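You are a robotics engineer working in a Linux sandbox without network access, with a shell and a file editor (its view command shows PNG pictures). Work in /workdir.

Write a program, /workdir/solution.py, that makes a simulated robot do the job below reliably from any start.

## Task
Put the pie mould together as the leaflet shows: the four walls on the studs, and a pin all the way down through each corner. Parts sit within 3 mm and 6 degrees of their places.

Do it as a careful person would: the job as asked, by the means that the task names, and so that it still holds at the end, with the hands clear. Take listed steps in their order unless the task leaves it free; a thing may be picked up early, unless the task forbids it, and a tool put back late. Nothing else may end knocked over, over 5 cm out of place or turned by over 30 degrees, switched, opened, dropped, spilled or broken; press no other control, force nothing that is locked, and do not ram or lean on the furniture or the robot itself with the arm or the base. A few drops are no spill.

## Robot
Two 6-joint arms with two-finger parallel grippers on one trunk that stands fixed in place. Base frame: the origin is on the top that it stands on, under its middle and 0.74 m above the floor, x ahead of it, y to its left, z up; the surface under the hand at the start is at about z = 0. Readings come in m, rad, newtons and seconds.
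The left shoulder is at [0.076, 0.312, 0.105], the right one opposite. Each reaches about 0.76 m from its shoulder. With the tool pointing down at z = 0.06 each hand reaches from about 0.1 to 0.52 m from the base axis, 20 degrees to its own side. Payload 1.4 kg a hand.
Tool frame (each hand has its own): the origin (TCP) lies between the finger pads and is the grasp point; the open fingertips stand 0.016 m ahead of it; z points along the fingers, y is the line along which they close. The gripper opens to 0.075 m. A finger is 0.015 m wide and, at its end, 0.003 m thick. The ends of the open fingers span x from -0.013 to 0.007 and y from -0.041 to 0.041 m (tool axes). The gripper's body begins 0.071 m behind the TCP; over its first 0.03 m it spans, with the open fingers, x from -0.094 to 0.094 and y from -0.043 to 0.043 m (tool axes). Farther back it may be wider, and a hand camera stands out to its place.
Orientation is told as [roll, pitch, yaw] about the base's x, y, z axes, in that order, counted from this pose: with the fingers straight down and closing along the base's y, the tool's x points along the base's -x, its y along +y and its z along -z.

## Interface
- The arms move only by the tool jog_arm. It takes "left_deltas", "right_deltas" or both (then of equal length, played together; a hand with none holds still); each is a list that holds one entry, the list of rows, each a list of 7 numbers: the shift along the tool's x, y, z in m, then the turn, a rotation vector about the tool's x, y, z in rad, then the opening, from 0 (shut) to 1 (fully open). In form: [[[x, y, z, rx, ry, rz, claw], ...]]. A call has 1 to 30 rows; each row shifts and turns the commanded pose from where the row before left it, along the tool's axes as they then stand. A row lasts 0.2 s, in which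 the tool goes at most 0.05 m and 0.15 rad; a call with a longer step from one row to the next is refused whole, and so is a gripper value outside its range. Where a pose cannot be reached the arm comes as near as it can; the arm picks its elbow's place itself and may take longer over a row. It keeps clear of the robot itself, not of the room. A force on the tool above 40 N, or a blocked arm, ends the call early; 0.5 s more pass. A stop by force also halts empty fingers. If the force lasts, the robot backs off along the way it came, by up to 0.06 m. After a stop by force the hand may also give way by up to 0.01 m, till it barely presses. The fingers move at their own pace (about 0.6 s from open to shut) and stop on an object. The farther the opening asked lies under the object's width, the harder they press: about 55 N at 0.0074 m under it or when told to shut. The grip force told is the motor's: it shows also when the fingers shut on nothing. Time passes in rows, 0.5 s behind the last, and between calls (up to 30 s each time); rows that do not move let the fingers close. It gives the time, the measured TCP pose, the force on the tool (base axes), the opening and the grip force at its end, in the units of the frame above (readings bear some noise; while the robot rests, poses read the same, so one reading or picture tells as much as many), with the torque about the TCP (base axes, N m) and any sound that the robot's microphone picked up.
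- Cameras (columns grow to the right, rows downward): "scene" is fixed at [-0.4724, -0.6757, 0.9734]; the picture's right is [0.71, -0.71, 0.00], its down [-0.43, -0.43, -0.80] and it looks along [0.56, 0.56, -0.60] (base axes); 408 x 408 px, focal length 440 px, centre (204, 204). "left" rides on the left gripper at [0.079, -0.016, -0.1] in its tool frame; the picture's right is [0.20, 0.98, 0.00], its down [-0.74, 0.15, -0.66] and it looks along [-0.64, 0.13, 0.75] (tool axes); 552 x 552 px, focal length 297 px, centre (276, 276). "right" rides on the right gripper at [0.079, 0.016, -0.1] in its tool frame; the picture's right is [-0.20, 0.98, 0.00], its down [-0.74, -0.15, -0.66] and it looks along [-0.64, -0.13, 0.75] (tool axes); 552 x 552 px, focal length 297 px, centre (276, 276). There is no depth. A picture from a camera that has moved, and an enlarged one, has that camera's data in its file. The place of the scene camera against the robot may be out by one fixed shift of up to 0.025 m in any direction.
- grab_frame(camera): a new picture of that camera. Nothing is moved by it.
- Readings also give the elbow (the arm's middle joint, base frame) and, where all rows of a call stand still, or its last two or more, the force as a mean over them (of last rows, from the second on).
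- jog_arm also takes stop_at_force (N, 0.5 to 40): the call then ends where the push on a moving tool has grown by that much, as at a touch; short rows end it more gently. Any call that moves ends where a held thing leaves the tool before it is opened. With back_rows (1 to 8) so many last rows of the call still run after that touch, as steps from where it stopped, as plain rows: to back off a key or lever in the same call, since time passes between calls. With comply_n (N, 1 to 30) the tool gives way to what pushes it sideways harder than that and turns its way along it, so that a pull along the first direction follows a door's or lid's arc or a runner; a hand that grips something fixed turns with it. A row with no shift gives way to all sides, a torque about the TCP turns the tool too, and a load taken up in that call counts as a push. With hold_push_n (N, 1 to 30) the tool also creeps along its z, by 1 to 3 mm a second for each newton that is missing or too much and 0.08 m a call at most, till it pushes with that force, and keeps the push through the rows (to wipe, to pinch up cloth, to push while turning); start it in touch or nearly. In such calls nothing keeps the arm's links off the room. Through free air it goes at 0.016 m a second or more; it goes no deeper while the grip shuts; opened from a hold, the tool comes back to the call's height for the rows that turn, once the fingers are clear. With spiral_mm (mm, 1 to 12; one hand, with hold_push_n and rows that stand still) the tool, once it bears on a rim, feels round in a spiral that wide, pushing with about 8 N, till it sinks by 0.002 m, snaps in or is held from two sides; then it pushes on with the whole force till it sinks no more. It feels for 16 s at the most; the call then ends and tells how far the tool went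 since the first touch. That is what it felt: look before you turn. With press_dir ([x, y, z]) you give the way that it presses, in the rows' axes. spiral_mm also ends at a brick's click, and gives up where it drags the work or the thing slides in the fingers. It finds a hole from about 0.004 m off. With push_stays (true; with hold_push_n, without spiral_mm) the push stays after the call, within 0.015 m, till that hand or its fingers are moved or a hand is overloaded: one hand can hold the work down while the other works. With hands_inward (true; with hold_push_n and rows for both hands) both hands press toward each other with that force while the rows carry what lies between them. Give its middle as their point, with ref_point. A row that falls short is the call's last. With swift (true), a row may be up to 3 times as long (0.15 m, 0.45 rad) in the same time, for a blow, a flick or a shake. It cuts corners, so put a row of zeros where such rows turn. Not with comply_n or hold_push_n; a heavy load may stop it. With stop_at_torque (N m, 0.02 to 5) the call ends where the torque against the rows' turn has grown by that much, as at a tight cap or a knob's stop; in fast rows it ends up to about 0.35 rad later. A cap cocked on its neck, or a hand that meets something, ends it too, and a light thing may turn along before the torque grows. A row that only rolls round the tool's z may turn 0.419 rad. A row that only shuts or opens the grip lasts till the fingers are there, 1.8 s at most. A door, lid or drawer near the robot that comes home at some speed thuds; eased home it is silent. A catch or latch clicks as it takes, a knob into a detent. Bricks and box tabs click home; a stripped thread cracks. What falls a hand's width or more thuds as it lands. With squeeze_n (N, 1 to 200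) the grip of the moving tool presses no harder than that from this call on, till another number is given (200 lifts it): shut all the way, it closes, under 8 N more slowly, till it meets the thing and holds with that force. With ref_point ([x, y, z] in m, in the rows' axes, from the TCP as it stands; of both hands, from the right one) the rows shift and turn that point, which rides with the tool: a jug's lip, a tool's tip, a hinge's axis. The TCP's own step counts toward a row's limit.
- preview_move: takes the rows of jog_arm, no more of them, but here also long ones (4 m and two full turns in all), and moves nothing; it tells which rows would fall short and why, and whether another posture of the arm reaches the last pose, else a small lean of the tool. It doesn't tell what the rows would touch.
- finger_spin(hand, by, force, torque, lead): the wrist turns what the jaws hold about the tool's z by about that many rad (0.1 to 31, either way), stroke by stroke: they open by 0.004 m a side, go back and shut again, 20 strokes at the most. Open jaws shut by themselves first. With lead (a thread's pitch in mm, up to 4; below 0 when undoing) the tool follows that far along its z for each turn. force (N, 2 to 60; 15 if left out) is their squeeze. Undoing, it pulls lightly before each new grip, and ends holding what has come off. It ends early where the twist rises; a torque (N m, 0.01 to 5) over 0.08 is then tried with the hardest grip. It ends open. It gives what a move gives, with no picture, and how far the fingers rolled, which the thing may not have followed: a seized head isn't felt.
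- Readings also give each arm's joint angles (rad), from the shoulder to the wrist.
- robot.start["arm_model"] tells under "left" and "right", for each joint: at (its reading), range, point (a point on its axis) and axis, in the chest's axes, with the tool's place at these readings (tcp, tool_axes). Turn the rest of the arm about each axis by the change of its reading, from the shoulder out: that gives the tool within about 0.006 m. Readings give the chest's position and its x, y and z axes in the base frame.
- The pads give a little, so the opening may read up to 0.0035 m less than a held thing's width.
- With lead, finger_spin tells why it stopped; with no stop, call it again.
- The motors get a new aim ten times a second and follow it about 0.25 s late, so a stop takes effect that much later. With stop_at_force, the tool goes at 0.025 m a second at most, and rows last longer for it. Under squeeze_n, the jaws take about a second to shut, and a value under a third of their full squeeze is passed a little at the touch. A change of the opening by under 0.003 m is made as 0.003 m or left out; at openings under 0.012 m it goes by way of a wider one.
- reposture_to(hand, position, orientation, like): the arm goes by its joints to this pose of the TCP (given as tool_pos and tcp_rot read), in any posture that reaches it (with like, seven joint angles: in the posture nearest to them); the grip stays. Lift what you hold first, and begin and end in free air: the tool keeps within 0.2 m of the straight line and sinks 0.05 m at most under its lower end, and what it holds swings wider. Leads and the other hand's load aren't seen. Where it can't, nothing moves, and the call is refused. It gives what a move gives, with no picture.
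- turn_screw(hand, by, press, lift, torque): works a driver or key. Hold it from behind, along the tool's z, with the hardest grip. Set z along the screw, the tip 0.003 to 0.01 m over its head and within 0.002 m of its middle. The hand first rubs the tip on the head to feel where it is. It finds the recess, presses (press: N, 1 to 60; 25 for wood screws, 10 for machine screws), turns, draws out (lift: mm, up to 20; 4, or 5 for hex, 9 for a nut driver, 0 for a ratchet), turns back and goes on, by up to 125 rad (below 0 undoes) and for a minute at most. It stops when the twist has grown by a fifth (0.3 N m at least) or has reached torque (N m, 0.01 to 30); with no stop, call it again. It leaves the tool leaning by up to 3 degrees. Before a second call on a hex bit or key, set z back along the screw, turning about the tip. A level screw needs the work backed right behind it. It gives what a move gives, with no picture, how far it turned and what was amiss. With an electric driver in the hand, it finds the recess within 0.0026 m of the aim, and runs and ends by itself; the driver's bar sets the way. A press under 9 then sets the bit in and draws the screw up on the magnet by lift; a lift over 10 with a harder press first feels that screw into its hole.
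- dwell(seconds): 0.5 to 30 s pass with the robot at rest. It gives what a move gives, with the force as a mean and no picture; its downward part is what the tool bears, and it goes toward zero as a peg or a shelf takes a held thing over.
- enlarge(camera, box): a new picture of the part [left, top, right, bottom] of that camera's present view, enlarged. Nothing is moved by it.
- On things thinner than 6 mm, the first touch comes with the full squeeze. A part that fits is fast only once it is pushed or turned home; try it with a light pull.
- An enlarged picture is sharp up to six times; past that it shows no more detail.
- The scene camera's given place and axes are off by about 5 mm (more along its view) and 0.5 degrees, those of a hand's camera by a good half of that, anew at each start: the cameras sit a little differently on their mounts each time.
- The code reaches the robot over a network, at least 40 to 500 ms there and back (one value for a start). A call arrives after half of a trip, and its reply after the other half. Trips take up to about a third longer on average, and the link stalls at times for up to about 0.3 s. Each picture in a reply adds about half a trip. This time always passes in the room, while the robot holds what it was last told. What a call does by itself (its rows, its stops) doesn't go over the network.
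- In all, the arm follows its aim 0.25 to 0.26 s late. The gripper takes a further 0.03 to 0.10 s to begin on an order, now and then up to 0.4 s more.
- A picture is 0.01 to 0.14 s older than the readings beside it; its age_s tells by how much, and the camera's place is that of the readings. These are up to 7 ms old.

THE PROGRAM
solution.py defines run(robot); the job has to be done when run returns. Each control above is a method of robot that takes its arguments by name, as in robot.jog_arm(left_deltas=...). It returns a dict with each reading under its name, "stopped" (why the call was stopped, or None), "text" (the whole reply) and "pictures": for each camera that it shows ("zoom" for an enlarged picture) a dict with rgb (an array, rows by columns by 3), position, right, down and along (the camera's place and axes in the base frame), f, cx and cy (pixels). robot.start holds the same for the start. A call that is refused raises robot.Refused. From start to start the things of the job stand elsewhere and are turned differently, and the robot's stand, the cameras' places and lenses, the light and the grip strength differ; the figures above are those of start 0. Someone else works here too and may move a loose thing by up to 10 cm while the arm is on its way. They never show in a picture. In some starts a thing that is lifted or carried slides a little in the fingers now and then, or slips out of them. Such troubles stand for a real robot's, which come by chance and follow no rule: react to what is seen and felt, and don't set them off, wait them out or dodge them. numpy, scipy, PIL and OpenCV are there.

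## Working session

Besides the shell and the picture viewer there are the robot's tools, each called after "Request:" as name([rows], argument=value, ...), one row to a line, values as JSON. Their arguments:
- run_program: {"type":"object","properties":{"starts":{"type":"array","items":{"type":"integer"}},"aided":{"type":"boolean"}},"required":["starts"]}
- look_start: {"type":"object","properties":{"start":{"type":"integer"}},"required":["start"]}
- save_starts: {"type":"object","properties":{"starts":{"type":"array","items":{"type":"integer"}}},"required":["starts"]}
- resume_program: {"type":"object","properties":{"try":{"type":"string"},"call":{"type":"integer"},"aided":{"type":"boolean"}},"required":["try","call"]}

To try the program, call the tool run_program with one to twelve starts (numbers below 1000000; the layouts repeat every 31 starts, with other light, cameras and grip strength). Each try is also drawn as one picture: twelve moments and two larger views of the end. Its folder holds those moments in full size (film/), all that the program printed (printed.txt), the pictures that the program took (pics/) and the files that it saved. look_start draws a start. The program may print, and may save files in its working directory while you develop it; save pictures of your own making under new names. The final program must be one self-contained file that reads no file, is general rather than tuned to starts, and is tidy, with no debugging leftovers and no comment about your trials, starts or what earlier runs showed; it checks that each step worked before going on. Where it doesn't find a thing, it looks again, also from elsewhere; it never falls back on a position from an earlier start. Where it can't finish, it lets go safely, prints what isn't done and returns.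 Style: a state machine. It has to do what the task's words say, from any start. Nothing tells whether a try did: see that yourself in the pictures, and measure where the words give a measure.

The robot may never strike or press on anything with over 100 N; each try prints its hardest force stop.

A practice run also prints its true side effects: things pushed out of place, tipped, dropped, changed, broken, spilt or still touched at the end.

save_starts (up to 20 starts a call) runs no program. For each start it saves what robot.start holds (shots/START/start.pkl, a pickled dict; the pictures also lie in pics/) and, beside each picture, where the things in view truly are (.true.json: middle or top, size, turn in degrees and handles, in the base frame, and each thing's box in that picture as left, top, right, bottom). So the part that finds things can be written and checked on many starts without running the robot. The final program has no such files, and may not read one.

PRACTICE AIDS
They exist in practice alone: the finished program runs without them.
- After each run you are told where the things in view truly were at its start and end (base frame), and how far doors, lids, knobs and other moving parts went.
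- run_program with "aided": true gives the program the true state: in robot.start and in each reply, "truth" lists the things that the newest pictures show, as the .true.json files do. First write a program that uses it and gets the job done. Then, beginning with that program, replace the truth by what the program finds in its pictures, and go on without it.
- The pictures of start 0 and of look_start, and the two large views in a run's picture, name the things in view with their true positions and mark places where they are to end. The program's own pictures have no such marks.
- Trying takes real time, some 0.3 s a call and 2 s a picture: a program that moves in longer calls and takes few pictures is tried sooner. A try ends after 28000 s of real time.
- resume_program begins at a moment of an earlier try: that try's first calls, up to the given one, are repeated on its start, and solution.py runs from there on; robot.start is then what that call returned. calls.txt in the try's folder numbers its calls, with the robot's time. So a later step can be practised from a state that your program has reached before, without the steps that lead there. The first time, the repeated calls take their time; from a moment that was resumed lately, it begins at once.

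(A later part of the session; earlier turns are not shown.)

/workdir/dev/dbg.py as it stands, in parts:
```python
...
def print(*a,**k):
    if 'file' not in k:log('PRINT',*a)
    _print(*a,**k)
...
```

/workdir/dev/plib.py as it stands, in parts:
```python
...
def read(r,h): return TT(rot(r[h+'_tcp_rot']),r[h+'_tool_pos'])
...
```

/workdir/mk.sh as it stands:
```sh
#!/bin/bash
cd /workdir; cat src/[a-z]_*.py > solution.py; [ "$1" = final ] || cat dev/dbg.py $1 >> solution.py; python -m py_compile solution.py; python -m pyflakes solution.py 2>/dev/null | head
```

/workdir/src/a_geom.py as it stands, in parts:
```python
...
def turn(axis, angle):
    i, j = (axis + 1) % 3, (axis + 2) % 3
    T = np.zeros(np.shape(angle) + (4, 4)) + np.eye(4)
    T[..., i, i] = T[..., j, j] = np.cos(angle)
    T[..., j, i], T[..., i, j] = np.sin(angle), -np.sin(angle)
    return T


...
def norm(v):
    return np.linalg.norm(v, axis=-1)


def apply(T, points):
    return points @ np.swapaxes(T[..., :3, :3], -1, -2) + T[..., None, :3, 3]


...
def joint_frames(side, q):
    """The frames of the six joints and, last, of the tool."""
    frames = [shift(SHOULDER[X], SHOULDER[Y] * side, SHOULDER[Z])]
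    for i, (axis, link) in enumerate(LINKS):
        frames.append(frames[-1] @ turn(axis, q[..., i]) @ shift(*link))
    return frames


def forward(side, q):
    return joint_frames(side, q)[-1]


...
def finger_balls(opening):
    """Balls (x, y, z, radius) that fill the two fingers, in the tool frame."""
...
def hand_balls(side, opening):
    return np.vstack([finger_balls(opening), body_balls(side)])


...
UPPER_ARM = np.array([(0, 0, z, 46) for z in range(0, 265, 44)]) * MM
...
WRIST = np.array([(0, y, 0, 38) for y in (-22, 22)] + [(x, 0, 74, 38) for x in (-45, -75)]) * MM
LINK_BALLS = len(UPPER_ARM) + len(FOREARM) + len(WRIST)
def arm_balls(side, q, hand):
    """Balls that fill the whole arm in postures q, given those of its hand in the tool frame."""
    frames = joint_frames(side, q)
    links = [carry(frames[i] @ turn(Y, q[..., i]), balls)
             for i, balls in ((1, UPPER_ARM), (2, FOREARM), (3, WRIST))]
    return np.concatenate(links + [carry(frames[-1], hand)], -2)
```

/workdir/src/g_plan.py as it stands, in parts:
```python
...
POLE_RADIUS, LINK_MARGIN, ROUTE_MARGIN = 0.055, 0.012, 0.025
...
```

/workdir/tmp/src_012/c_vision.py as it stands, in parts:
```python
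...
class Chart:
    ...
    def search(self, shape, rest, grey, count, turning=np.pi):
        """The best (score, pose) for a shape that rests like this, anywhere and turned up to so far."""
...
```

```bash
cd /workdir; cat > dev/sc1.py <<'E'
exec(open('/workdir/dev/lib.py').read())
import re,collections
P=pickle.load(open('runs/019_start27/prev.pkl','rb'))
c=collections.Counter();B=[];OK=[]
for side,qs,claw,r in P:
    t=r['text'];m=re.search(r'\(row (\d+): ([^;]*)',t)
    if m:
        c[m.group(2)]+=1
        k=int(m.group(1))
        if 'body' in m.group(2):B.append((side,qs[k-1],qs[k],claw))
        OK+=[(side,q,claw) for q in qs[1:k]]
    else:c[t[:40]]+=1;OK+=[(side,q,claw) for q in qs[1:]]
print(c);pickle.dump((B,OK),open('tmp/sc.pkl','wb'))
def feats(side,q,claw):
    h=hand_balls(side,claw*.075);b=arm_balls(side,q,h);nf=len(finger_balls(.075))
    up=b[:len(UPPER_ARM)];rest=b[len(UPPER_ARM):];hb=b[LINK_BALLS:]
    pole=(norm(rest[:,:2])-rest[:,3]-POLE_RADIUS).min()
    own=(norm(hb[:,None,:3]-up[:,:3])-hb[:,None,3]-up[:,3]).min()
    base=(norm(rest[:,:3]-np.c_[np.tile((.06,.3*side),(len(rest),1)),np.clip(rest[:,2],0,.1)])-rest[:,3]).min()
    return pole,own,base,(hb[:,2]-hb[:,3]).min()
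F=np.array([feats(s,b,c) for s,a,b,c in B]);G=np.array([feats(s,q,c) for s,q,c in OK])
for i,n in enumerate(['pole','own','base','z']):print(n,np.percentile(F[:,i],[0,5,25,50,75,95,100]),np.percentile(G[:,i],[0,.1,1,5]))
for (s,a,b,c),f in list(zip(B,F))[:50]:print(s,(b*(s,1,1,1,s,s)).round(2),c,(forward(s,b)[:3,3]*(1,s,1)).round(3),f.round(3))
E
python dev/sc1.py
```

```text
Counter({'every row is in reach': 454, "the arm would meet the robot's body": 446})
pole [-0.091  -0.0602  0.0512  0.1438  0.1964  0.267   0.3318] [-0.0897 -0.0657 -0.0284  0.0228]
own [-0.0269 -0.0196 -0.0112  0.0013  0.0273  0.1688  0.2377] [-0.0187 -0.0151 -0.0072  0.0053]
base [0.0258 0.0501 0.0631 0.0756 0.0932 0.2391 0.2957] [0.0453 0.0546 0.0673 0.0842]
z [-0.0398 -0.0055  0.0326  0.0645  0.0908  0.1415  0.3373] [-0.0605 -0.0264  0.0096  0.0464]
-1 [-1.35 -0.03  2.3   0.43  0.61 -1.53] 1.0 [ 0.001 -0.036  0.089] [-0.056  0.173  0.238  0.053]
1 [-1.13  0.16  2.5   1.16 -0.59  1.06] 1.0 [0.213 0.268 0.041] [ 0.068  0.031  0.075 -0.009]
-1 [ 1.02 -0.82  2.33  1.35 -0.41  0.06] 1.0 [0.047 0.411 0.131] [ 0.062 -0.024  0.08   0.101]
-1 [ 0.99 -0.27  2.35  1.44  0.43  0.04] 0.0 [0.154 0.319 0.099] [ 0.197 -0.011  0.088  0.083]
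1 [-1.58 -0.1   2.19  1.01  0.34 -0.28] 1.0 [-0.008  0.098  0.068] [-0.055  0.063  0.141  0.04 ]
1 [ 1.4  -0.65  2.33  1.12  0.34  0.26] 0.0 [0.129 0.44  0.114] [ 0.081 -0.011  0.065  0.098]
-1 [-0.43 -0.88  2.47  1.28  0.49 -0.35] 0.0 [0.097 0.183 0.113] [0.142 0.013 0.075 0.098]
-1 [-0.27 -0.85  2.31  1.31 -0.47 -0.33] 0.0 [0.176 0.333 0.137] [ 0.193 -0.01   0.065  0.122]
1 [-0.87 -0.78  2.63  1.15  0.56 -1.24] 0.0 [0.03  0.145 0.089] [0.082 0.006 0.072 0.073]
-1 [ 1.08 -0.3   2.5   1.39 -0.62  1.09] 0.0 [-0.016  0.428  0.103] [0.193 0.008 0.075 0.073]
-1 [-1.4   0.06  2.21  0.63  0.06 -1.39] 1.0 [ 0.06  -0.018  0.027] [-0.061  0.176  0.246  0.001]
-1 [-1.04  0.26  2.4   1.46 -0.41 -1.07] 0.0 [0.109 0.279 0.054] [0.091 0.006 0.045 0.034]
1 [-0.47 -1.    2.44  1.42 -0.41 -0.93] 1.0 [0.142 0.297 0.102] [0.147 0.001 0.057 0.087]
-1 [ 1.39 -0.35  2.57  0.72  0.82  0.86] 1.0 [0.188 0.454 0.039] [0.18  0.027 0.081 0.014]
-1 [ 0.54 -0.06  2.32  1.42  0.06 -0.46] 1.0 [0.141 0.314 0.074] [ 0.241 -0.003  0.05   0.051]
1 [-0.21 -0.75  2.5   1.41  0.63 -0.81] 0.0 [0.091 0.167 0.123] [0.111 0.011 0.075 0.109]
-1 [ 1.05  0.08  2.52  1.28  0.68 -1.27] 0.0 [0.224 0.31  0.067] [0.305 0.014 0.074 0.026]
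1 [-1.29 -0.19  2.71  0.14  0.85  1.77] 0.0 [0.041 0.013 0.014] [-0.027  0.1    0.154 -0.002]
-1 [-0.5  -0.72  2.41  1.08 -0.41  0.25] 0.0 [0.218 0.301 0.113] [ 0.177 -0.008  0.065  0.098]
1 [-1.14  0.42  2.02  1.32  0.78 -1.67] 1.0 [0.027 0.019 0.064] [-0.026  0.111  0.181  0.009]
1 [ 1.05 -1.02  2.79  0.98 -0.84  1.18] 0.0 [-0.026  0.453  0.103] [0.047 0.011 0.075 0.075]
1 [ 1.44 -0.39  2.44  1.26 -0.47 -0.64] 0.0 [0.02  0.398 0.065] [0.161 0.004 0.062 0.05 ]
1 [-0.44 -1.02  2.27  1.48  0.2   0.29] 1.0 [0.112 0.253 0.142] [ 0.153 -0.019  0.086  0.124]
-1 [ 0.61 -0.36  2.49  1.2  -0.54  0.63] 1.0 [0.075 0.441 0.08 ] [0.186 0.011 0.074 0.053]
1 [ 1.22 -0.83  2.28  1.44  0.04  0.82] 0.0 [0.068 0.395 0.132] [0.037 0.03  0.096 0.116]
-1 [-0.13 -0.43  2.26  1.42  0.33  0.22] 0.0 [0.148 0.243 0.112] [ 0.21  -0.014  0.1    0.096]
1 [-0.79 -1.16  2.47  0.87  1.03  0.38] 1.0 [0.048 0.121 0.199] [ 0.062 -0.006  0.051  0.133]
-1 [ 0.85 -0.73  2.36  1.44  0.37 -0.17] 1.0 [0.154 0.305 0.118] [ 0.099 -0.004  0.06   0.088]
1 [ 1.43 -0.19  2.33  1.48 -0.38  0.26] 0.0 [-0.002  0.376  0.103] [ 0.218 -0.011  0.092  0.088]
-1 [ 1.33 -0.84  2.37  1.27 -0.21 -0.22] 0.0 [0.062 0.408 0.112] [ 0.037 -0.011  0.065  0.096]
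1 [ 0.96 -0.06  2.31  1.32 -0.07  0.47] 1.0 [0.091 0.397 0.06 ] [0.255 0.003 0.07  0.039]
1 [ 0.66 -1.01  2.68  0.75  0.09 -0.32] 1.0 [0.214 0.383 0.074] [0.112 0.001 0.056 0.049]
1 [-1.47 -0.57  2.42 -0.05  0.86  0.49] 0.0 [-0.021 -0.023  0.232] [-0.06   0.165  0.208  0.142]
-1 [-0.   -0.85  2.37  1.13  0.34  0.3 ] 0.0 [0.198 0.257 0.125] [ 0.209 -0.02   0.053  0.11 ]
-1 [ 0.64  0.42  2.4   1.33 -0.88 -1.5 ] 0.0 [0.064 0.427 0.021] [ 0.281  0.042  0.076 -0.008]
-1 [-0.8  -0.16  2.28  1.48 -0.21  0.3 ] 1.0 [0.149 0.278 0.098] [ 0.141 -0.008  0.056  0.08 ]
1 [-0.09 -0.91  2.46  1.23 -0.15  0.84] 0.0 [0.176 0.347 0.105] [0.202 0.016 0.079 0.089]
-1 [ 0.11 -0.47  2.26  1.4   0.04  0.11] 0.0 [0.158 0.308 0.108] [ 0.201 -0.015  0.093  0.091]
1 [ 1.26 -0.28  2.3   1.37  0.14  0.04] 1.0 [0.109 0.381 0.086] [ 0.189 -0.016  0.086  0.064]
-1 [-0.17  0.03  2.45  1.34  0.42 -1.2 ] 1.0 [0.123 0.183 0.06 ] [0.155 0.001 0.063 0.019]
-1 [-0.02 -0.5   2.33  1.38  0.14  0.25] 0.0 [0.148 0.286 0.096] [ 0.21  -0.027  0.084  0.08 ]
1 [-1.26 -0.22  2.2   0.52  0.84 -1.28] 1.0 [ 0.005 -0.024  0.19 ] [-0.055  0.184  0.25   0.136]
-1 [ 0.66 -0.07  2.37  1.49  0.54 -0.21] 0.0 [0.165 0.263 0.108] [0.242 0.015 0.089 0.072]
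1 [ 0.08 -0.44  2.39  1.44 -0.35 -0.91] 1.0 [0.128 0.33  0.08 ] [ 0.173 -0.001  0.058  0.05 ]
-1 [ 0.13  0.08  2.5   1.22  0.52 -0.15] 1.0 [0.128 0.219 0.051] [0.171 0.004 0.058 0.005]
1 [ 0.59 -0.28  2.63  1.01 -0.5   1.19] 0.0 [0.082 0.455 0.038] [0.207 0.026 0.088 0.022]
-1 [-0.96 -0.65  2.47  1.28 -0.17 -0.66] 0.0 [0.113 0.227 0.07 ] [0.129 0.009 0.074 0.054]
-1 [-1.75 -0.15  1.97  1.18  0.12 -0.8 ] 1.0 [-0.033  0.076  0.128] [-0.08   0.129  0.199  0.105]
-1 [-0.74 -0.46  2.34  1.47  0.19 -1.97] 0.0 [0.103 0.164 0.096] [0.07  0.019 0.087 0.08 ]
1 [-1.17 -0.19  2.46  0.38  0.59 -1.13] 0.0 [0.048 0.002 0.079] [-0.015  0.145  0.209  0.065]
```

```bash
cd /workdir; cat > dev/sc2.py <<'E'
exec(open('/workdir/dev/lib.py').read())
from scipy.optimize import differential_evolution
B,OK=pickle.load(open('tmp/sc.pkl','rb'))
def hb(side,q,claw):
    q=q*(side,1,1,1,side,side)
    h=hand_balls(1,claw*.075);b=arm_balls(1,q,h);return b
bb=np.array([hb(s,b,c) for s,a,b,c in B]);ok=np.array([hb(s,q,c) for s,q,c in OK])
nU=len(UPPER_ARM)
def pole(b):return (norm(b[:,nU:,:2])-b[:,nU:,3]-POLE_RADIUS).min(1)
def own(b):return (norm(b[:,LINK_BALLS:,None,:3]-b[:,None,:nU,:3])-b[:,LINK_BALLS:,None,3]-.046).min((1,2))
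bb=bb[pole(bb)>0];ok=ok[pole(ok)>0]
ob,oo=own(bb),own(ok);sel=oo<.07;ok=ok[sel];oo=oo[sel]
print(len(bb),len(ok))
def base(b,p):
    h=b[:,LINK_BALLS:];c=np.stack([np.full(h.shape[:2],p[0]),np.full(h.shape[:2],.3),np.clip(h[...,2],-1,p[1])],-1)
    return (norm(h[...,:3]-c)-h[...,3]).min(1)-p[2]
def loss(p):
    gb=np.minimum(base(bb,p),ob-p[3]);go=np.minimum(base(ok,p),oo-p[3])
    return 6*np.sum(1/(1+np.exp(-gb/.002)))+np.sum(1/(1+np.exp(go/.002)))
r=differential_evolution(loss,[(.02,.1),(0,.16),(.03,.1),(-.02,.02)],maxiter=15,popsize=8,seed=0);p=r.x;print(p,r.fun)
gb=np.minimum(base(bb,p),ob-p[3]);go=np.minimum(base(ok,p),oo-p[3])
print(np.percentile(gb,[50,75,90,95,99,100]),np.percentile(go,[0,.5,1,2,5,10]),(go<0).sum())
# is it the old measure?
for t in (0,.005,.01,.015,.02,.03):print(t,(ob>t).sum(),(oo<t).sum())
Q=np.array([b*(s,1,1,1,s,s) for s,a,b,c in B]);pb=pole(np.array([hb(s,b,c) for s,a,b,c in B]));Q=Q[pb>0]
for i in np.argsort(-gb)[:25]:
    h=bb[i,LINK_BALLS:];d=norm(h[:,:2]-(.06,.3))-h[:,3];j=d.argmin()
    print(Q[i].round(2),'%.3f own %.3f'%(gb[i],ob[i]),j,h[j].round(3),'pole %.3f'%pole(bb[i:i+1])[0])
E
python dev/sc2.py
```

```text
359 8745
[ 0.0621  0.0633  0.0906 -0.0076] 875.7754455507727
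[-0.0098 -0.0028  0.0112  0.0157  0.0208  0.0688] [-0.0465 -0.0215 -0.0141 -0.0078  0.0007  0.0096] 408
0 150 349
0.005 109 585
0.01 87 896
0.015 64 1276
0.02 41 1733
0.03 22 3069
[-1.27 -0.06  2.31  0.41  0.54  0.14] 0.069 own 0.092 82 [0.083 0.124 0.091 0.02 ] pole 0.003
[-0.88  0.25  2.3   1.16  0.4  -0.62] 0.041 own 0.067 73 [0.13  0.171 0.086 0.015] pole 0.066
[ 1.74  0.2   2.4   1.13 -0.63  1.53] 0.027 own 0.058 58 [0.019 0.425 0.065 0.015] pole 0.332
[ 1.23 -0.91  2.43  1.26  0.06  1.08] 0.021 own 0.020 76 [0.087 0.375 0.27  0.033] pole 0.028
[ 1.14 -0.04  2.48  1.16 -0.75  1.14] 0.021 own 0.049 58 [0.09  0.423 0.076 0.015] pole 0.268
[-0.88 -0.05  2.64  0.69  0.8  -0.56] 0.021 own 0.052 82 [0.033 0.175 0.152 0.02 ] pole 0.026
[-0.63 -0.87  2.42  1.34  0.47 -0.4 ] 0.020 own 0.020 73 [0.091 0.248 0.174 0.015] pole 0.129
[ 1.09 -0.04  2.36  1.24 -0.53  0.39] 0.020 own 0.012 82 [0.04  0.388 0.199 0.02 ] pole 0.262
[ 0.31 -0.48  2.4   1.4  -0.41  0.51] 0.019 own 0.016 82 [0.047 0.366 0.227 0.02 ] pole 0.184
[ 1.22 -0.83  2.28  1.44  0.04  0.82] 0.019 own 0.030 70 [0.077 0.348 0.204 0.015] pole 0.037
[-0.85 -0.45  2.44  1.21  0.48 -0.34] 0.019 own 0.025 82 [0.019 0.224 0.208 0.02 ] pole 0.104
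[ 0.66 -0.07  2.37  1.49  0.54 -0.21] 0.018 own 0.015 82 [0.152 0.285 0.244 0.02 ] pole 0.242
[-1.36 -1.21  2.5   1.24 -0.48  1.41] 0.018 own 0.017 76 [0.067 0.267 0.264 0.033] pole 0.129
[ 0.23 -0.45  2.39  1.37 -0.43 -1.49] 0.018 own 0.023 73 [0.146 0.325 0.151 0.015] pole 0.193
[-1.2  -0.53  2.69  0.7   0.36  1.19] 0.017 own 0.047 56 [0.081 0.182 0.049 0.012] pole 0.045
[ 1.37  0.15  2.4   1.36 -0.5   0.85] 0.016 own 0.035 66 [0.053 0.416 0.108 0.015] pole 0.323
[-0.09 -0.91  2.46  1.23 -0.15  0.84] 0.016 own 0.016 76 [0.141 0.293 0.264 0.033] pole 0.202
[-0.74 -0.46  2.34  1.47  0.19 -1.97] 0.016 own 0.019 61 [0.117 0.252 0.174 0.015] pole 0.070
[ 0.22 -0.96  2.29  1.44  0.02  0.74] 0.016 own 0.026 76 [0.112 0.311 0.304 0.033] pole 0.189
[ 0.79 -0.92  2.48  1.26 -0.15  1.14] 0.015 own 0.017 76 [0.114 0.355 0.258 0.033] pole 0.089
[ 1.29  0.1   2.33  1.11 -0.19 -0.59] 0.015 own 0.046 3 [0.048 0.406 0.015 0.001] pole 0.306
[ 0.46 -0.5   2.44  1.4  -0.3   1.02] 0.015 own 0.017 70 [0.101 0.364 0.165 0.015] pole 0.171
[-1.36 -0.43  2.46  1.06  0.31  1.  ] 0.015 own 0.033 82 [0.152 0.239 0.125 0.02 ] pole 0.037
[ 0.28 -0.84  2.45  1.39 -0.26  1.26] 0.014 own 0.014 66 [0.107 0.339 0.171 0.015] pole 0.180
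[ 1.67 -0.52  2.44  1.38  0.63  1.84] 0.014 own 0.019 70 [0.065 0.391 0.142 0.015] pole 0.130
```

```bash
cd /workdir; cat > dev/sc3.py <<'E'
exec(open('/workdir/dev/lib.py').read())
from scipy.optimize import minimize
B,OK=pickle.load(open('tmp/sc.pkl','rb'))
nU=len(UPPER_ARM);nf=len(finger_balls(.075))
def prep(items):
    out=[];po=[]
    for side,q,claw in items:
        q=q*(side,1,1,1,side,side);h=hand_balls(1,claw*.075);b=arm_balls(1,q,h)
        po.append((norm(b[nU:,:2])-b[nU:,3]-POLE_RADIUS).min())
        fr=joint_frames(1,q);U=fr[1]@turn(Y,q[1])
        pts=[apply(U,np.array([(0,y,z) for z in (0,.05,.1,.15,.2,.264) for y in (-.02,.02)])),np.array([(.06,.3,z) for z in (0.01,.035,.06)])]
        pts=np.vstack(pts);hb=b[LINK_BALLS-len(WRIST):]
        d=cdist(hb[:,:3],pts)-hb[:,3:]
        k=len(WRIST);groups=[slice(0,k),slice(k,k+20),slice(k+20,k+nf),slice(k+nf,k+nf+16),slice(k+nf+16,k+nf+19),slice(k+nf+19,k+nf+20),slice(k+nf+20,k+nf+24),slice(k+nf+24,None)]
        d=np.array([d[g].min(0) for g in groups]);out.append(np.c_[d[:,:12].reshape(-1,6,2).min(2),d[:,12:]])
    return np.array(out),np.array(po)
bb,p=prep([(s,b,c) for s,a,b,c in B]);bb=bb[p>0.01];ok,p=prep(OK);ok=ok[p>0];ok=ok[ok.min((1,2))<.11]
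def gap(D,p):return (D-p[:8,None]-p[8:]).min((1,2))
def loss(p):return 5*np.sum(np.logaddexp(0,gap(bb,p)/.003))+np.sum(np.logaddexp(0,-gap(ok,p)/.003))+1e4*(p[:8]**2).sum()
p=np.r_[np.zeros(8),np.full(6,.04),np.full(3,.07)]
r=minimize(loss,p,method='Powell',options=dict(maxiter=8));p=r.x;print(p[:8],p[8:],r.fun)
gb,go=gap(bb,p),gap(ok,p);print(len(gb),np.percentile(gb,[50,75,90,95,99,100]),len(go),np.percentile(go,[0,.5,1,2,5,10]),(go<0).sum())
E
python dev/sc3.py
```

```text
[-0.     -0.0073  0.012   0.0271 -0.     -0.     -0.     -0.0016] [ 0.0352  0.038   0.0334 -4.1474 -4.1474 -4.1474 -4.1174  0.0832 -4.1174] 1994.3705334296867
357 [-0.008  -0.0023  0.0028  0.0073  0.0151  0.0296] 8728 [-0.0402 -0.0172 -0.0115 -0.0056  0.0022  0.0105] 335
```

```bash
cd /workdir; cat dev/mock.py dev/m1.py dev/mrand.sh dev/tr.py dev/s1.py dev/f5.py dev/f6.py dev/ov.py; grep -v "put together" tmp/mockA/out.txt | head -40
```

```text
exec(open('/workdir/dev/lib.py').read())
def layout(s):
    out=[]
    for f in glob.glob(f'/workdir/shots/{s}/pics/*.true.json'):
        j=json.load(open(f));j=j if isinstance(j,list) else j.get('things',j)
        for t in j:
            if 'mould' in t['name'] and not any(u['name']==t['name'] and norm(np.array(u['centre'])-t['centre'])<.02 for u in out):out.append(t)
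    return out
def mock(s):
    r=Fake(0,0);r.start=pickle.load(open(f'/workdir/shots/{s}/start.pkl','rb'));sc=Scene(r);c=spread(1,1)
    for a in sc.rig.arms:a.stand.local=np.eye(4);a.q=mirrored(a,REST);sc.rig.aim[a]=sc.rig.told[a]=forward(a.side,a.q)
    for t in layout(s):
        n=t['name'];T=true_pose(t)
        if 'floor' in n:sc.add(FLOOR,T,c)
        elif 'leaflet' in n:sc.add(LEAFLET,T@LEAFLET_REST,c)
        elif 'board' in n:sc.add(BOARDS[1 if 'pale' in n else -1],T,c)
        elif 'wall' in n:
            sh=LONG_WALL if 'long' in n else SHORT_WALL;ft=t['foot_top_z']
            Ts=[true_pose(dict(t,tilt=k*t['tilt'])) for k in(1,-1)]
            if t['tilt']>60:T=Ts[1] if t['tilt'] in(95,100) else Ts[0]
            sc.add(sh,T,c)
    for b in sc.every(*STANDS):
        for T in b.pose@STANDS[b.shape]:sc.add(PIN,T,c)
    return sc
_mock=mock
def mock(s):
    if s<1000:return _mock(s)
    rng=np.random.default_rng(s);base=s%31
    sc=_mock(base)
    for w in sc.every(*WALLS):sc.bodies.remove(w)
    fl=sc.floor
    for _ in range(200):
        T=shift(*(fl.pose[:2,3]+rng.uniform(-.04,.04,2)))@turn(Z,rng.uniform(0,6.3))
        if body_gaps(carry(T,FLOOR.balls)+(0,0,.004,0),sc.besides(fl)).min()>.0039 and .2<T[0,3]<.41:fl.local=T;break
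    for side in(1,-1):
      for sh in WALLS:
        for k in range(5000):
            tilt=0 if rng.random()<.7 else rng.choice(TILTS[sh][1:])
            x,y=rng.uniform(.13,.51),side*rng.uniform(.05,.6 if side>0 else .48)
            if np.hypot(x-.06,y-.3*side)>.5 or np.hypot(x-.06,y-.3*side)<.11:continue
            T=shift(x,y)@turn(Z,rng.uniform(0,6.3))@resting(sh,tilt)
            for b in sc.every(*STANDS):
                if (abs(apply(inv(b.pose)@T,sh.corners)[:,:2])<(.16,.145)).all():T[2,3]+=.012
            bl=carry(T,sh.balls)+(0,0,.003,0)
            if min(norm(bl[:,:2]-(.06,.3*side)).min()-.06,norm(bl[:,:2]).min()-.08)>0 and body_gaps(bl,sc.bodies).min()>.002 and body_gaps(bl+(0,0,.02,0),sc.every(*NEEDED)).min()>.012 and sc._has_room(sh,T,sc.every(*NEEDED)):
                sc.add(sh,T,spread(1,1));break
    return sc
exec(open('/workdir/dev/mock.py').read())
import os;os.chdir(os.environ.get('MOCKDIR','/workdir/tmp'));exec(open('/workdir/dev/dbg.py').read())
G={}
wrap(Job,'grasp',None,lambda j,arm,part,g:G.__setitem__(arm,g.width))
wrap(Job,'let_go',None,lambda j,arm,o:G.__setitem__(arm,0))
Scene.sits=lambda sc,v,p:(log('   spin',nm(p),round(heading(p.local)/DEG)),True)[1]
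class Bot:
    class Refused(Exception):pass
    def __init__(s,n):
        s.start=pickle.load(open(f'/workdir/shots/{n%31}/start.pkl','rb'));s.T={h:read_tool(s.start,h) for h in SIDES};s.w={h:.075 for h in SIDES};s.t=0
    def jog_arm(s,**k):
        for h in SIDES:
            for r in k.get(h+'_deltas',[[]])[0]:
                assert norm(np.array(r[:3]))<.05 and norm(np.array(r[3:6]))<.15;s.T[h]=s.T[h]@from_twist(np.array(r[:6]));s.w[h]=r[6]*.075
        s.t+=.2*max(len(k.get(h+'_deltas',[[]])[0]) for h in SIDES)+.8;o=dict(stopped=None,time_s=s.t)
        for a in JOB.rig.arms:
            h=a.name;o.update({h+'_tool_pos':s.T[h][:3,3],h+'_tcp_rot':Rotation.from_matrix((s.T[h]@inv(TOOL_DOWN))[:3,:3]).as_euler('xyz'),h+'_grip_width':max(s.w[h],G.get(a,0)),h+'_contact_force':[0,0,0],h+'_gripper_force':0})
        return o
def picture(rig,arm,box=None):return rig.robot.start['pictures'][arm.name]
Rig.picture=picture
def observe(sc,v,b,slack=None):
    n=len(Outline(v,b.shape,b.pose,sc.besides(b)).weight);log('   see',v.arm.name[0],nm(b),n);return Fit(b.pose,0,0,1,100)
Scene.observe=observe
for n in map(int,sys.argv[1:]):
    def discover(sc,views):
        if not sc.bodies:
            for b in mock(n).bodies:sc.add(b.shape,b.pose,spread(1,1))
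            for b in sc.every(PIN):sc.seat(b)
    Scene.discover=discover;Scene.missing=lambda sc:[] if sc.bodies else [FLOOR];log('=====',n);t0=time.time();B=Bot(n);run(B);_print(n,'sim',round(B.t),'cpu',round(time.time()-t0),'pics',len(DUMP));DUMP.clear()
#!/bin/bash
cd /workdir; d=tmp/mock$1; shift; mkdir -p $d; OMP_NUM_THREADS=1 OPENBLAS_NUM_THREADS=1 MOCKDIR=/workdir/$d nice -n 19 python -u dev/m1.py "$@" > $d/out.txt 2>&1
exec(open('/workdir/dev/lib.py').read())
# list distinct true places of parts over time
for r in sys.argv[1:]:
    D=loadrun(r.replace('.','_start'));K=[];print('==',r)
    for i,d in enumerate(D):
        for t in d['truth'] or []:
            if 'mould' not in t['name']:continue
            c=np.array(t['centre'])
            if c[2]>0.062 and 'leaf' not in t['name']:continue
            if not any(n==t['name'] and norm(c-u)<.004 for n,u in K):
                K.append((t['name'],c))
                if i>14:print(i,'%.0f'%d['t'],t['name'],c,t.get('yaw'),t.get('tilt'))
exec(open('/workdir/dev/lib.py').read())
# replay the first survey of runs: python dev/s1.py 011.3 009.2
def survey_of(r):
    n,s=r.split('.');s=int(s)
    if n=='009':
        R=Replay(f'/workdir/runs/009_start{s}/rec.pkl');tr=truths(R.log);sc=Scene(R);V=[]
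        while R.i<len(R.log):
            if R.log[R.i][0]=='jog_arm':sc.rig._take_in(R.jog_arm());continue
            V.append(sc.capture(sc.rig.arms[R.log[R.i][1]['camera']=='right']))
        return sc,V,tr
    D=loadrun(f'{n}_start{s}');R=Fake(0,0);R.start=pickle.load(open('/workdir/shots/1/start.pkl','rb'));sc=Scene(R);V=[]
    for d in D[:14]:
        sc.rig.restore(d['state']);arm=sc.rig.arms[d['arm']=='right']
        v=View(dict(rgb=cv2.imdecode(d['png'],1),f=d['f'],cx=d['c'][0],cy=d['c'][1]),arm,d['state']);sc.mask_robot(v,arm);V.append(v)
    return sc,V,truths([(0,0,d) for d in D[:14]])
def report(sc,tr):
    out=[]
    for t in tr:
        if 'wall' in t['name'] or 'pin' in t['name']:
            sh=PIN if 'pin' in t['name'] else LONG_WALL if 'long' in t['name'] else SHORT_WALL
            e=min([norm(corners(b).mean(0)-t['centre']) for b in sc.every(sh)]+[9])
            if e>.012:out.append('MISS %s %s tilt %s'%(t['name'],t['centre'],t.get('tilt')))
    return out,[NAMES[m] for m in sc.missing()]
if __name__=='__main__':
  for r in sys.argv[1:]:
    t0=time.time();sc,V,tr=survey_of(r);sc.discover(V);print(r,*report(sc,tr),'%.0fs'%(time.time()-t0),flush=True)
import sys;A=sys.argv[1:];sys.argv=sys.argv[:1]
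exec(open('/workdir/dev/s1.py').read())
for r in A:
    sc,V,tr=survey_of(r);sc.discover(V)
    for b in sc.bodies:print(NAMES[b.shape],corners(b).mean(0).round(3),'yaw %.0f tilt %.0f pitch %.0f'%(heading(b.pose)/DEG,np.arctan2(b.pose[2,1],b.pose[2,2])/DEG,np.arcsin(b.pose[2,0])/DEG))
    print([(t['name'],t['centre'],t['yaw'],t['tilt']) for t in tr if 'wall' in t['name']])
exec(open('/workdir/dev/mock.py').read())
def why(sc,part):
    P=Planner(sc)
    for arm in sc.rig.arms:
        c=P.pick_costs(arm,part,part.pose);print(arm.name,'feasible',(c<np.inf).sum(),np.sort(c)[:4].round(1))
        grips=GRIPS[part.shape];tools=part.pose@np.array([g.pose for g in grips])
        ways=np.array([*backed(tools,0,.5,1),shift(z=LIFT[part.shape])@tools]);q=arm.solve(ways);room=joint_room(q).min(0)
        for i in np.argsort(-room)[:int(A)]:
            if tools[i,2,2]>-.5:continue
            g=grips[i];gp=P.gaps(arm,q[:,i],hand_balls(arm.side,g.opening),sc.besides(part)) if room[i]>-.5 else None
            print('   room %.2f'%room[i],'gnd' if g.grounded else 'up' if g.upright else 'fl',q[0,i].round(2),gp if gp is None else (gp*1000).round(0),'cost %.1f'%c[i])
n=int(sys.argv[1]);sc=mock(n);A=sys.argv[2]
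for p in sc.every(*WALLS):
    if abs(p.pose[2,2])<.5:print(NAMES[p.shape],p.pose[:3,3],to_twist(p.pose)[3:]/DEG);why(sc,p)
exec(open('/workdir/dev/lib.py').read())
# ov.py cols run:view[r|p] ...
ims=[];lab=[];D={}
for a in sys.argv[2:]:
    r,vs=a.split(':');D=loadrun(r.replace('.','_start'))
    for x in vs.split(','):ims.append(overlay(D[int(x.rstrip('rp'))],1,'prior' if 'p' in x else 'pose','r' not in x));lab.append(r+':'+x)
mont(ims,int(sys.argv[1]),'/workdir/tmp/a.png',lab)
Setback in line_up: the left arm has no free way.
1000 sim 420 cpu 65 pics 97
1002 sim 384 cpu 44 pics 91
1003 sim 406 cpu 47 pics 95
1013 sim 409 cpu 42 pics 95
1031 sim 378 cpu 39 pics 91
1032 sim 380 cpu 44 pics 91
1033 sim 415 cpu 66 pics 95
1034 sim 493 cpu 71 pics 103
Setback in line_up: the right arm cannot reach that far.
Setback in line_up: the right arm cannot reach that far.
Setback in line_up: the right arm cannot reach that far.
Setback in line_up: the right arm cannot reach that far.
1035 sim 523 cpu 209 pics 110
1036 sim 423 cpu 75 pics 95
1037 sim 489 cpu 85 pics 99
1038 sim 407 cpu 50 pics 95
Setback in choose: no hand can get at the short wall.
Setback in choose: no hand can get at the short wall.
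Setback in choose: no hand can get at the short wall.
Setback in choose: no hand can get at the short wall.
Setback in choose: no hand can get at the short wall.
Setback in choose: no hand can get at the short wall.
Setback in choose: no hand can get at the short wall.
Setback in choose: no hand can get at the short wall.
Setback in choose: no hand can get at the short wall.
Setback in choose: no hand can get at the short wall.
Setback in choose: no hand can get at the short wall.
Setback in choose: no hand can get at the short wall.
Setback in choose: no hand can get at the short wall.
Setback in choose: no hand can get at the short wall.
Setback in choose: no hand can get at the short wall.
Setback in choose: no hand can get at the short wall.
Setback in choose: no hand can get at the short wall.
Setback in choose: no hand can get at the short wall.
Setback in choose: no hand can get at the short wall.
Setback in choose: no hand can get at the short wall.
Setback in choose: no hand can get at the short wall.
Setback in choose: no hand can get at the short wall.
Setback in choose: no hand can get at the short wall.
```

```bash
cd /workdir; ./mk.sh; grep -v "^ *[0-9.]* *\(glide\|route\|v[0-9]\)" runs/018_start50/log.txt | cut -c1-150 | head -120; python dev/tr.py 018.50
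```

```text
   0.0 SURVEY
  31.3    found floor0 [0.296 0.026 0.007] yaw 8 tilt -0 None on None
  31.3    found parts board1 [0.317 0.33  0.021] yaw 0 tilt 0 None on None
  31.3    found parts board2 [ 0.333 -0.27   0.02 ] yaw 8 tilt -0 None on None
  31.3    found leaflet3 [0.647 0.344 0.128] yaw 1 tilt -0 None on None
  31.3    found short4 [ 0.368 -0.175  0.043] yaw 56 tilt -0 None on None
  31.3    found long5 [0.43  0.334 0.045] yaw -70 tilt -0 None on None
  31.3    found short6 [0.209 0.172 0.036] yaw 89 tilt 0 None on None
  31.3    found pin7 [0.236 0.415 0.053] yaw 91 tilt -0 None on parts board1
  31.3    found pin8 [ 0.265 -0.365  0.052] yaw 96 tilt -0 None on parts board2
  31.3    found pin9 [0.276 0.365 0.053] yaw 87 tilt -0 None on parts board1
  31.3    found pin10 [ 0.298 -0.31   0.052] yaw 95 tilt -0 None on parts board2
  31.3 SURVEY
  88.9    found floor0 [0.297 0.027 0.007] yaw 8 tilt -0 None on None
  88.9    found parts board1 [0.316 0.33  0.021] yaw 0 tilt 0 None on None
  88.9    found parts board2 [ 0.334 -0.269  0.02 ] yaw 8 tilt 0 None on None
  88.9    found leaflet3 [0.647 0.344 0.128] yaw 1 tilt -0 None on None
  88.9    found short4 [ 0.368 -0.175  0.043] yaw 56 tilt -0 None on None
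  88.9    found long5 [0.43  0.334 0.045] yaw -70 tilt -0 None on None
  88.9    found short6 [0.209 0.172 0.036] yaw 89 tilt 0 None on None
  88.9    found pin7 [0.236 0.415 0.053] yaw 91 tilt 0 None on parts board1
  88.9    found pin8 [ 0.266 -0.365  0.052] yaw 96 tilt 0 None on parts board2
  88.9    found pin9 [0.276 0.365 0.053] yaw 87 tilt 0 None on parts board1
  88.9    found pin10 [ 0.299 -0.309  0.052] yaw 95 tilt 0 None on parts board2
  88.9 FETCH long5 left slot 0 cost 0.8 grip[-4.1 0.4 52.5 0.0 165.0 0.0] 0.034
 115.9   grasp left long5 grip[-4.1 0.4 52.5 0.0 165.0 0.0] 0.034 up
 125.3    grip l 0 -> 0.0026 60.1
 127.6 LINE_UP long5 left slot 0 cost 0.7 grip[-4.1 0.4 52.5 0.0 165.0 0.0] 0.034
 157.9 LOWER
 161.5    berth long5 0 -1.5 1.1 0.7 0.0 0.9 -0.1
 164.5    grip l 0.02 -> 0.0195 0.1
 166.8 CHECK
 166.8    sits v40 long5 True q0.64 n125 d[-0.7 1.5 -0.3 1.0 -0.1 -0.3] spin 0
 166.8 PRINT Setback in choose: a long wall is not to be seen.
 166.8 RECOVER
 166.8 SURVEY
 203.7    found floor0 [0.297 0.028 0.007] yaw 8 tilt -0 None on None
 203.7    found parts board1 [0.316 0.331 0.021] yaw 0 tilt 0 None on None
 203.7    found parts board2 [ 0.334 -0.268  0.02 ] yaw 8 tilt 0 None on None
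 203.7    found leaflet3 [0.647 0.344 0.128] yaw 1 tilt -0 None on None
 203.7    found short4 [ 0.368 -0.175  0.043] yaw 56 tilt -0 None on None
 203.7    found long5 [0.29  0.072 0.038] yaw 8 tilt -0 0 on floor0
 203.7    found short6 [0.209 0.172 0.036] yaw 89 tilt 0 None on None
 203.7    found pin7 [0.236 0.416 0.053] yaw 91 tilt 0 None on parts board1
 203.7    found pin8 [ 0.267 -0.363  0.052] yaw 96 tilt 0 None on parts board2
 203.7    found pin9 [0.276 0.366 0.053] yaw 87 tilt 0 None on parts board1
 203.7    found pin10 [ 0.3   -0.308  0.052] yaw 95 tilt 0 None on parts board2
 203.7 INSPECT
 233.2    sits v55 long5 True q0.68 n280 d[-0.2 0.3 0.3 0.4 -0.1 0.1] spin 0
 233.2 PRINT Setback in choose: a long wall is not to be seen.
 233.2 RECOVER
 233.2 SURVEY
 265.0    found floor0 [0.297 0.028 0.007] yaw 8 tilt -0 None on None
 265.0    found parts board1 [0.316 0.331 0.021] yaw 0 tilt 0 None on None
 265.0    found parts board2 [ 0.334 -0.268  0.02 ] yaw 8 tilt 0 None on None
 265.0    found leaflet3 [0.647 0.344 0.128] yaw 1 tilt -0 None on None
 265.0    found short4 [ 0.368 -0.175  0.043] yaw 56 tilt -0 None on None
 265.0    found long5 [0.29  0.072 0.038] yaw 8 tilt -0 0 on floor0
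 265.0    found short6 [0.209 0.172 0.036] yaw 89 tilt 0 None on None
 265.0    found pin7 [0.236 0.416 0.053] yaw 91 tilt 0 None on parts board1
 265.0    found pin8 [ 0.267 -0.364  0.052] yaw 96 tilt 0 None on parts board2
 265.0    found pin9 [0.276 0.366 0.053] yaw 87 tilt 0 None on parts board1
 265.0    found pin10 [ 0.3   -0.308  0.052] yaw 95 tilt 0 None on parts board2
 265.0    found long11 [ 0.483 -0.186  0.04 ] yaw 81 tilt 0 None on None
 265.0 INSPECT
 290.9    sits v70 long5 True q0.69 n224 d[-0.2 0.1 0.2 -0.8 0.1 0.1] spin 0
 290.9 FETCH long11 left slot 1 cost 3.7 grip[51.3 0.4 55.1 166.3 0.0 -68.9] 0.034
 304.1 PRINT Setback in fetch: the long wall is not where it was.
 304.1 RECOVER
 304.1 SURVEY
 341.4    found floor0 [0.297 0.027 0.007] yaw 8 tilt -0 None on None
 341.4    found parts board1 [0.316 0.331 0.021] yaw 0 tilt 0 None on None
 341.4    found parts board2 [ 0.334 -0.269  0.02 ] yaw 8 tilt 0 None on None
 341.4    found leaflet3 [0.647 0.344 0.128] yaw 1 tilt -0 None on None
 341.4    found short4 [ 0.368 -0.175  0.043] yaw 56 tilt -0 None on None
 341.4    found long5 [0.29  0.072 0.038] yaw 8 tilt -0 0 on floor0
 341.4    found short6 [0.209 0.172 0.036] yaw 89 tilt 0 None on None
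 341.4    found pin7 [0.236 0.416 0.053] yaw 91 tilt 0 None on parts board1
 341.4    found pin8 [ 0.266 -0.364  0.052] yaw 96 tilt 0 None on parts board2
 341.4    found pin9 [0.276 0.365 0.053] yaw 87 tilt 0 None on parts board1
 341.4    found pin10 [ 0.299 -0.309  0.052] yaw 95 tilt 0 None on parts board2
 341.4    found long12 [ 0.481 -0.187  0.04 ] yaw 81 tilt 2 None on None
 341.4 INSPECT
 369.8    sits v88 long5 True q0.64 n255 d[-0.1 -0.4 0.2 -0.9 0.1 0.1] spin 0
 369.8 FETCH long12 right slot 1 cost 11.2 grip[-11.3 0.4 55.1 0.0 135.0 0.0] 0.034
 391.0 PRINT Setback in fetch: the long wall is not where it was.
 391.0 RECOVER
 391.0 SURVEY
 428.8    found floor0 [0.297 0.027 0.007] yaw 8 tilt -0 None on None
 428.8    found parts board1 [0.316 0.331 0.021] yaw 0 tilt 0 None on None
 428.8    found parts board2 [ 0.334 -0.269  0.02 ] yaw 8 tilt 0 None on None
 428.8    found leaflet3 [0.647 0.344 0.128] yaw 1 tilt -0 None on None
 428.8    found short4 [ 0.368 -0.175  0.043] yaw 56 tilt -0 None on None
 428.8    found long5 [0.29  0.072 0.038] yaw 8 tilt -0 0 on floor0
 428.8    found short6 [0.209 0.172 0.036] yaw 89 tilt 0 None on None
 428.8    found pin7 [0.236 0.416 0.053] yaw 91 tilt 0 None on parts board1
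 428.8    found pin8 [ 0.266 -0.364  0.052] yaw 96 tilt 0 None on parts board2
 428.8    found pin9 [0.276 0.365 0.053] yaw 87 tilt 0 None on parts board1
 428.8    found pin10 [ 0.299 -0.309  0.052] yaw 95 tilt 0 None on parts board2
 428.8    found long13 [ 0.481 -0.187  0.039] yaw 80 tilt 3 None on None
 428.8 INSPECT
 456.5    sits v106 long5 True q0.61 n252 d[-0.1 0.1 0.9 -0.7 0.3 -0.2] spin 0
 456.5 FETCH long13 right slot 1 cost 11.2 grip[-11.3 0.4 55.1 0.0 135.0 0.0] 0.034
 473.1 PRINT Setback in fetch: the long wall is not where it was.
 473.1 RECOVER
 473.1 SURVEY
 510.0    found floor0 [0.297 0.027 0.007] yaw 8 tilt -0 None on None
 510.0    found parts board1 [0.316 0.331 0.021] yaw 0 tilt 0 None on None
 510.0    found parts board2 [ 0.334 -0.269  0.02 ] yaw 8 tilt 0 None on None
 510.0    found leaflet3 [0.647 0.344 0.128] yaw 1 tilt -0 None on None
 510.0    found short4 [ 0.368 -0.175  0.043] yaw 56 tilt -0 None on None
 510.0    found long5 [0.29  0.072 0.038] yaw 8 tilt -0 0 on floor0
 510.0    found short6 [0.209 0.172 0.036] yaw 89 tilt 0 None on None
 510.0    found pin7 [0.236 0.415 0.053] yaw 91 tilt 0 None on parts board1
 510.0    found pin8 [ 0.266 -0.364  0.052] yaw 96 tilt 0 None on parts board2
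 510.0    found pin9 [0.276 0.365 0.053] yaw 87 tilt 0 None on parts board1
 510.0    found pin10 [ 0.299 -0.309  0.052] yaw 95 tilt 0 None on parts board2
 510.0    found long14 [ 0.481 -0.187  0.04 ] yaw 80 tilt 3 None on None
 510.0 INSPECT
 534.2    sits v124 long5 True q0.73 n248 d[-0.1 -0.1 -0.1 0.2 0.6 -0.1] spin 0
== 018.50
32 147 long mould wall [0.28  0.067 0.053] -172.0 3
36 158 long mould wall [0.284 0.067 0.055] -171.0 1
38 162 long mould wall [0.283 0.067 0.038] -172.0 1
345 1518 long mould wall [ 0.484 -0.193  0.038] 83.0 15
446 2023 long mould wall [0.463 0.12  0.031] 152.0 0
468 2137 long mould wall [ 0.291 -0.013  0.048] 9.0 1
470 2145 long mould wall [ 0.299 -0.022  0.053] 8.0 1
480 2169 long mould wall [ 0.296 -0.02   0.037] 8.0 0
489 2232 short mould wall [0.184 0.009 0.059] -82.0 13
491 2240 short mould wall [0.183 0.013 0.057] -81.0 16
493 2248 short mould wall [0.191 0.009 0.041] -80.0 2
495 2257 short mould wall [0.194 0.008 0.05 ] -81.0 1
499 2291 long mould wall [ 0.296 -0.011  0.038] 8.0 22
```

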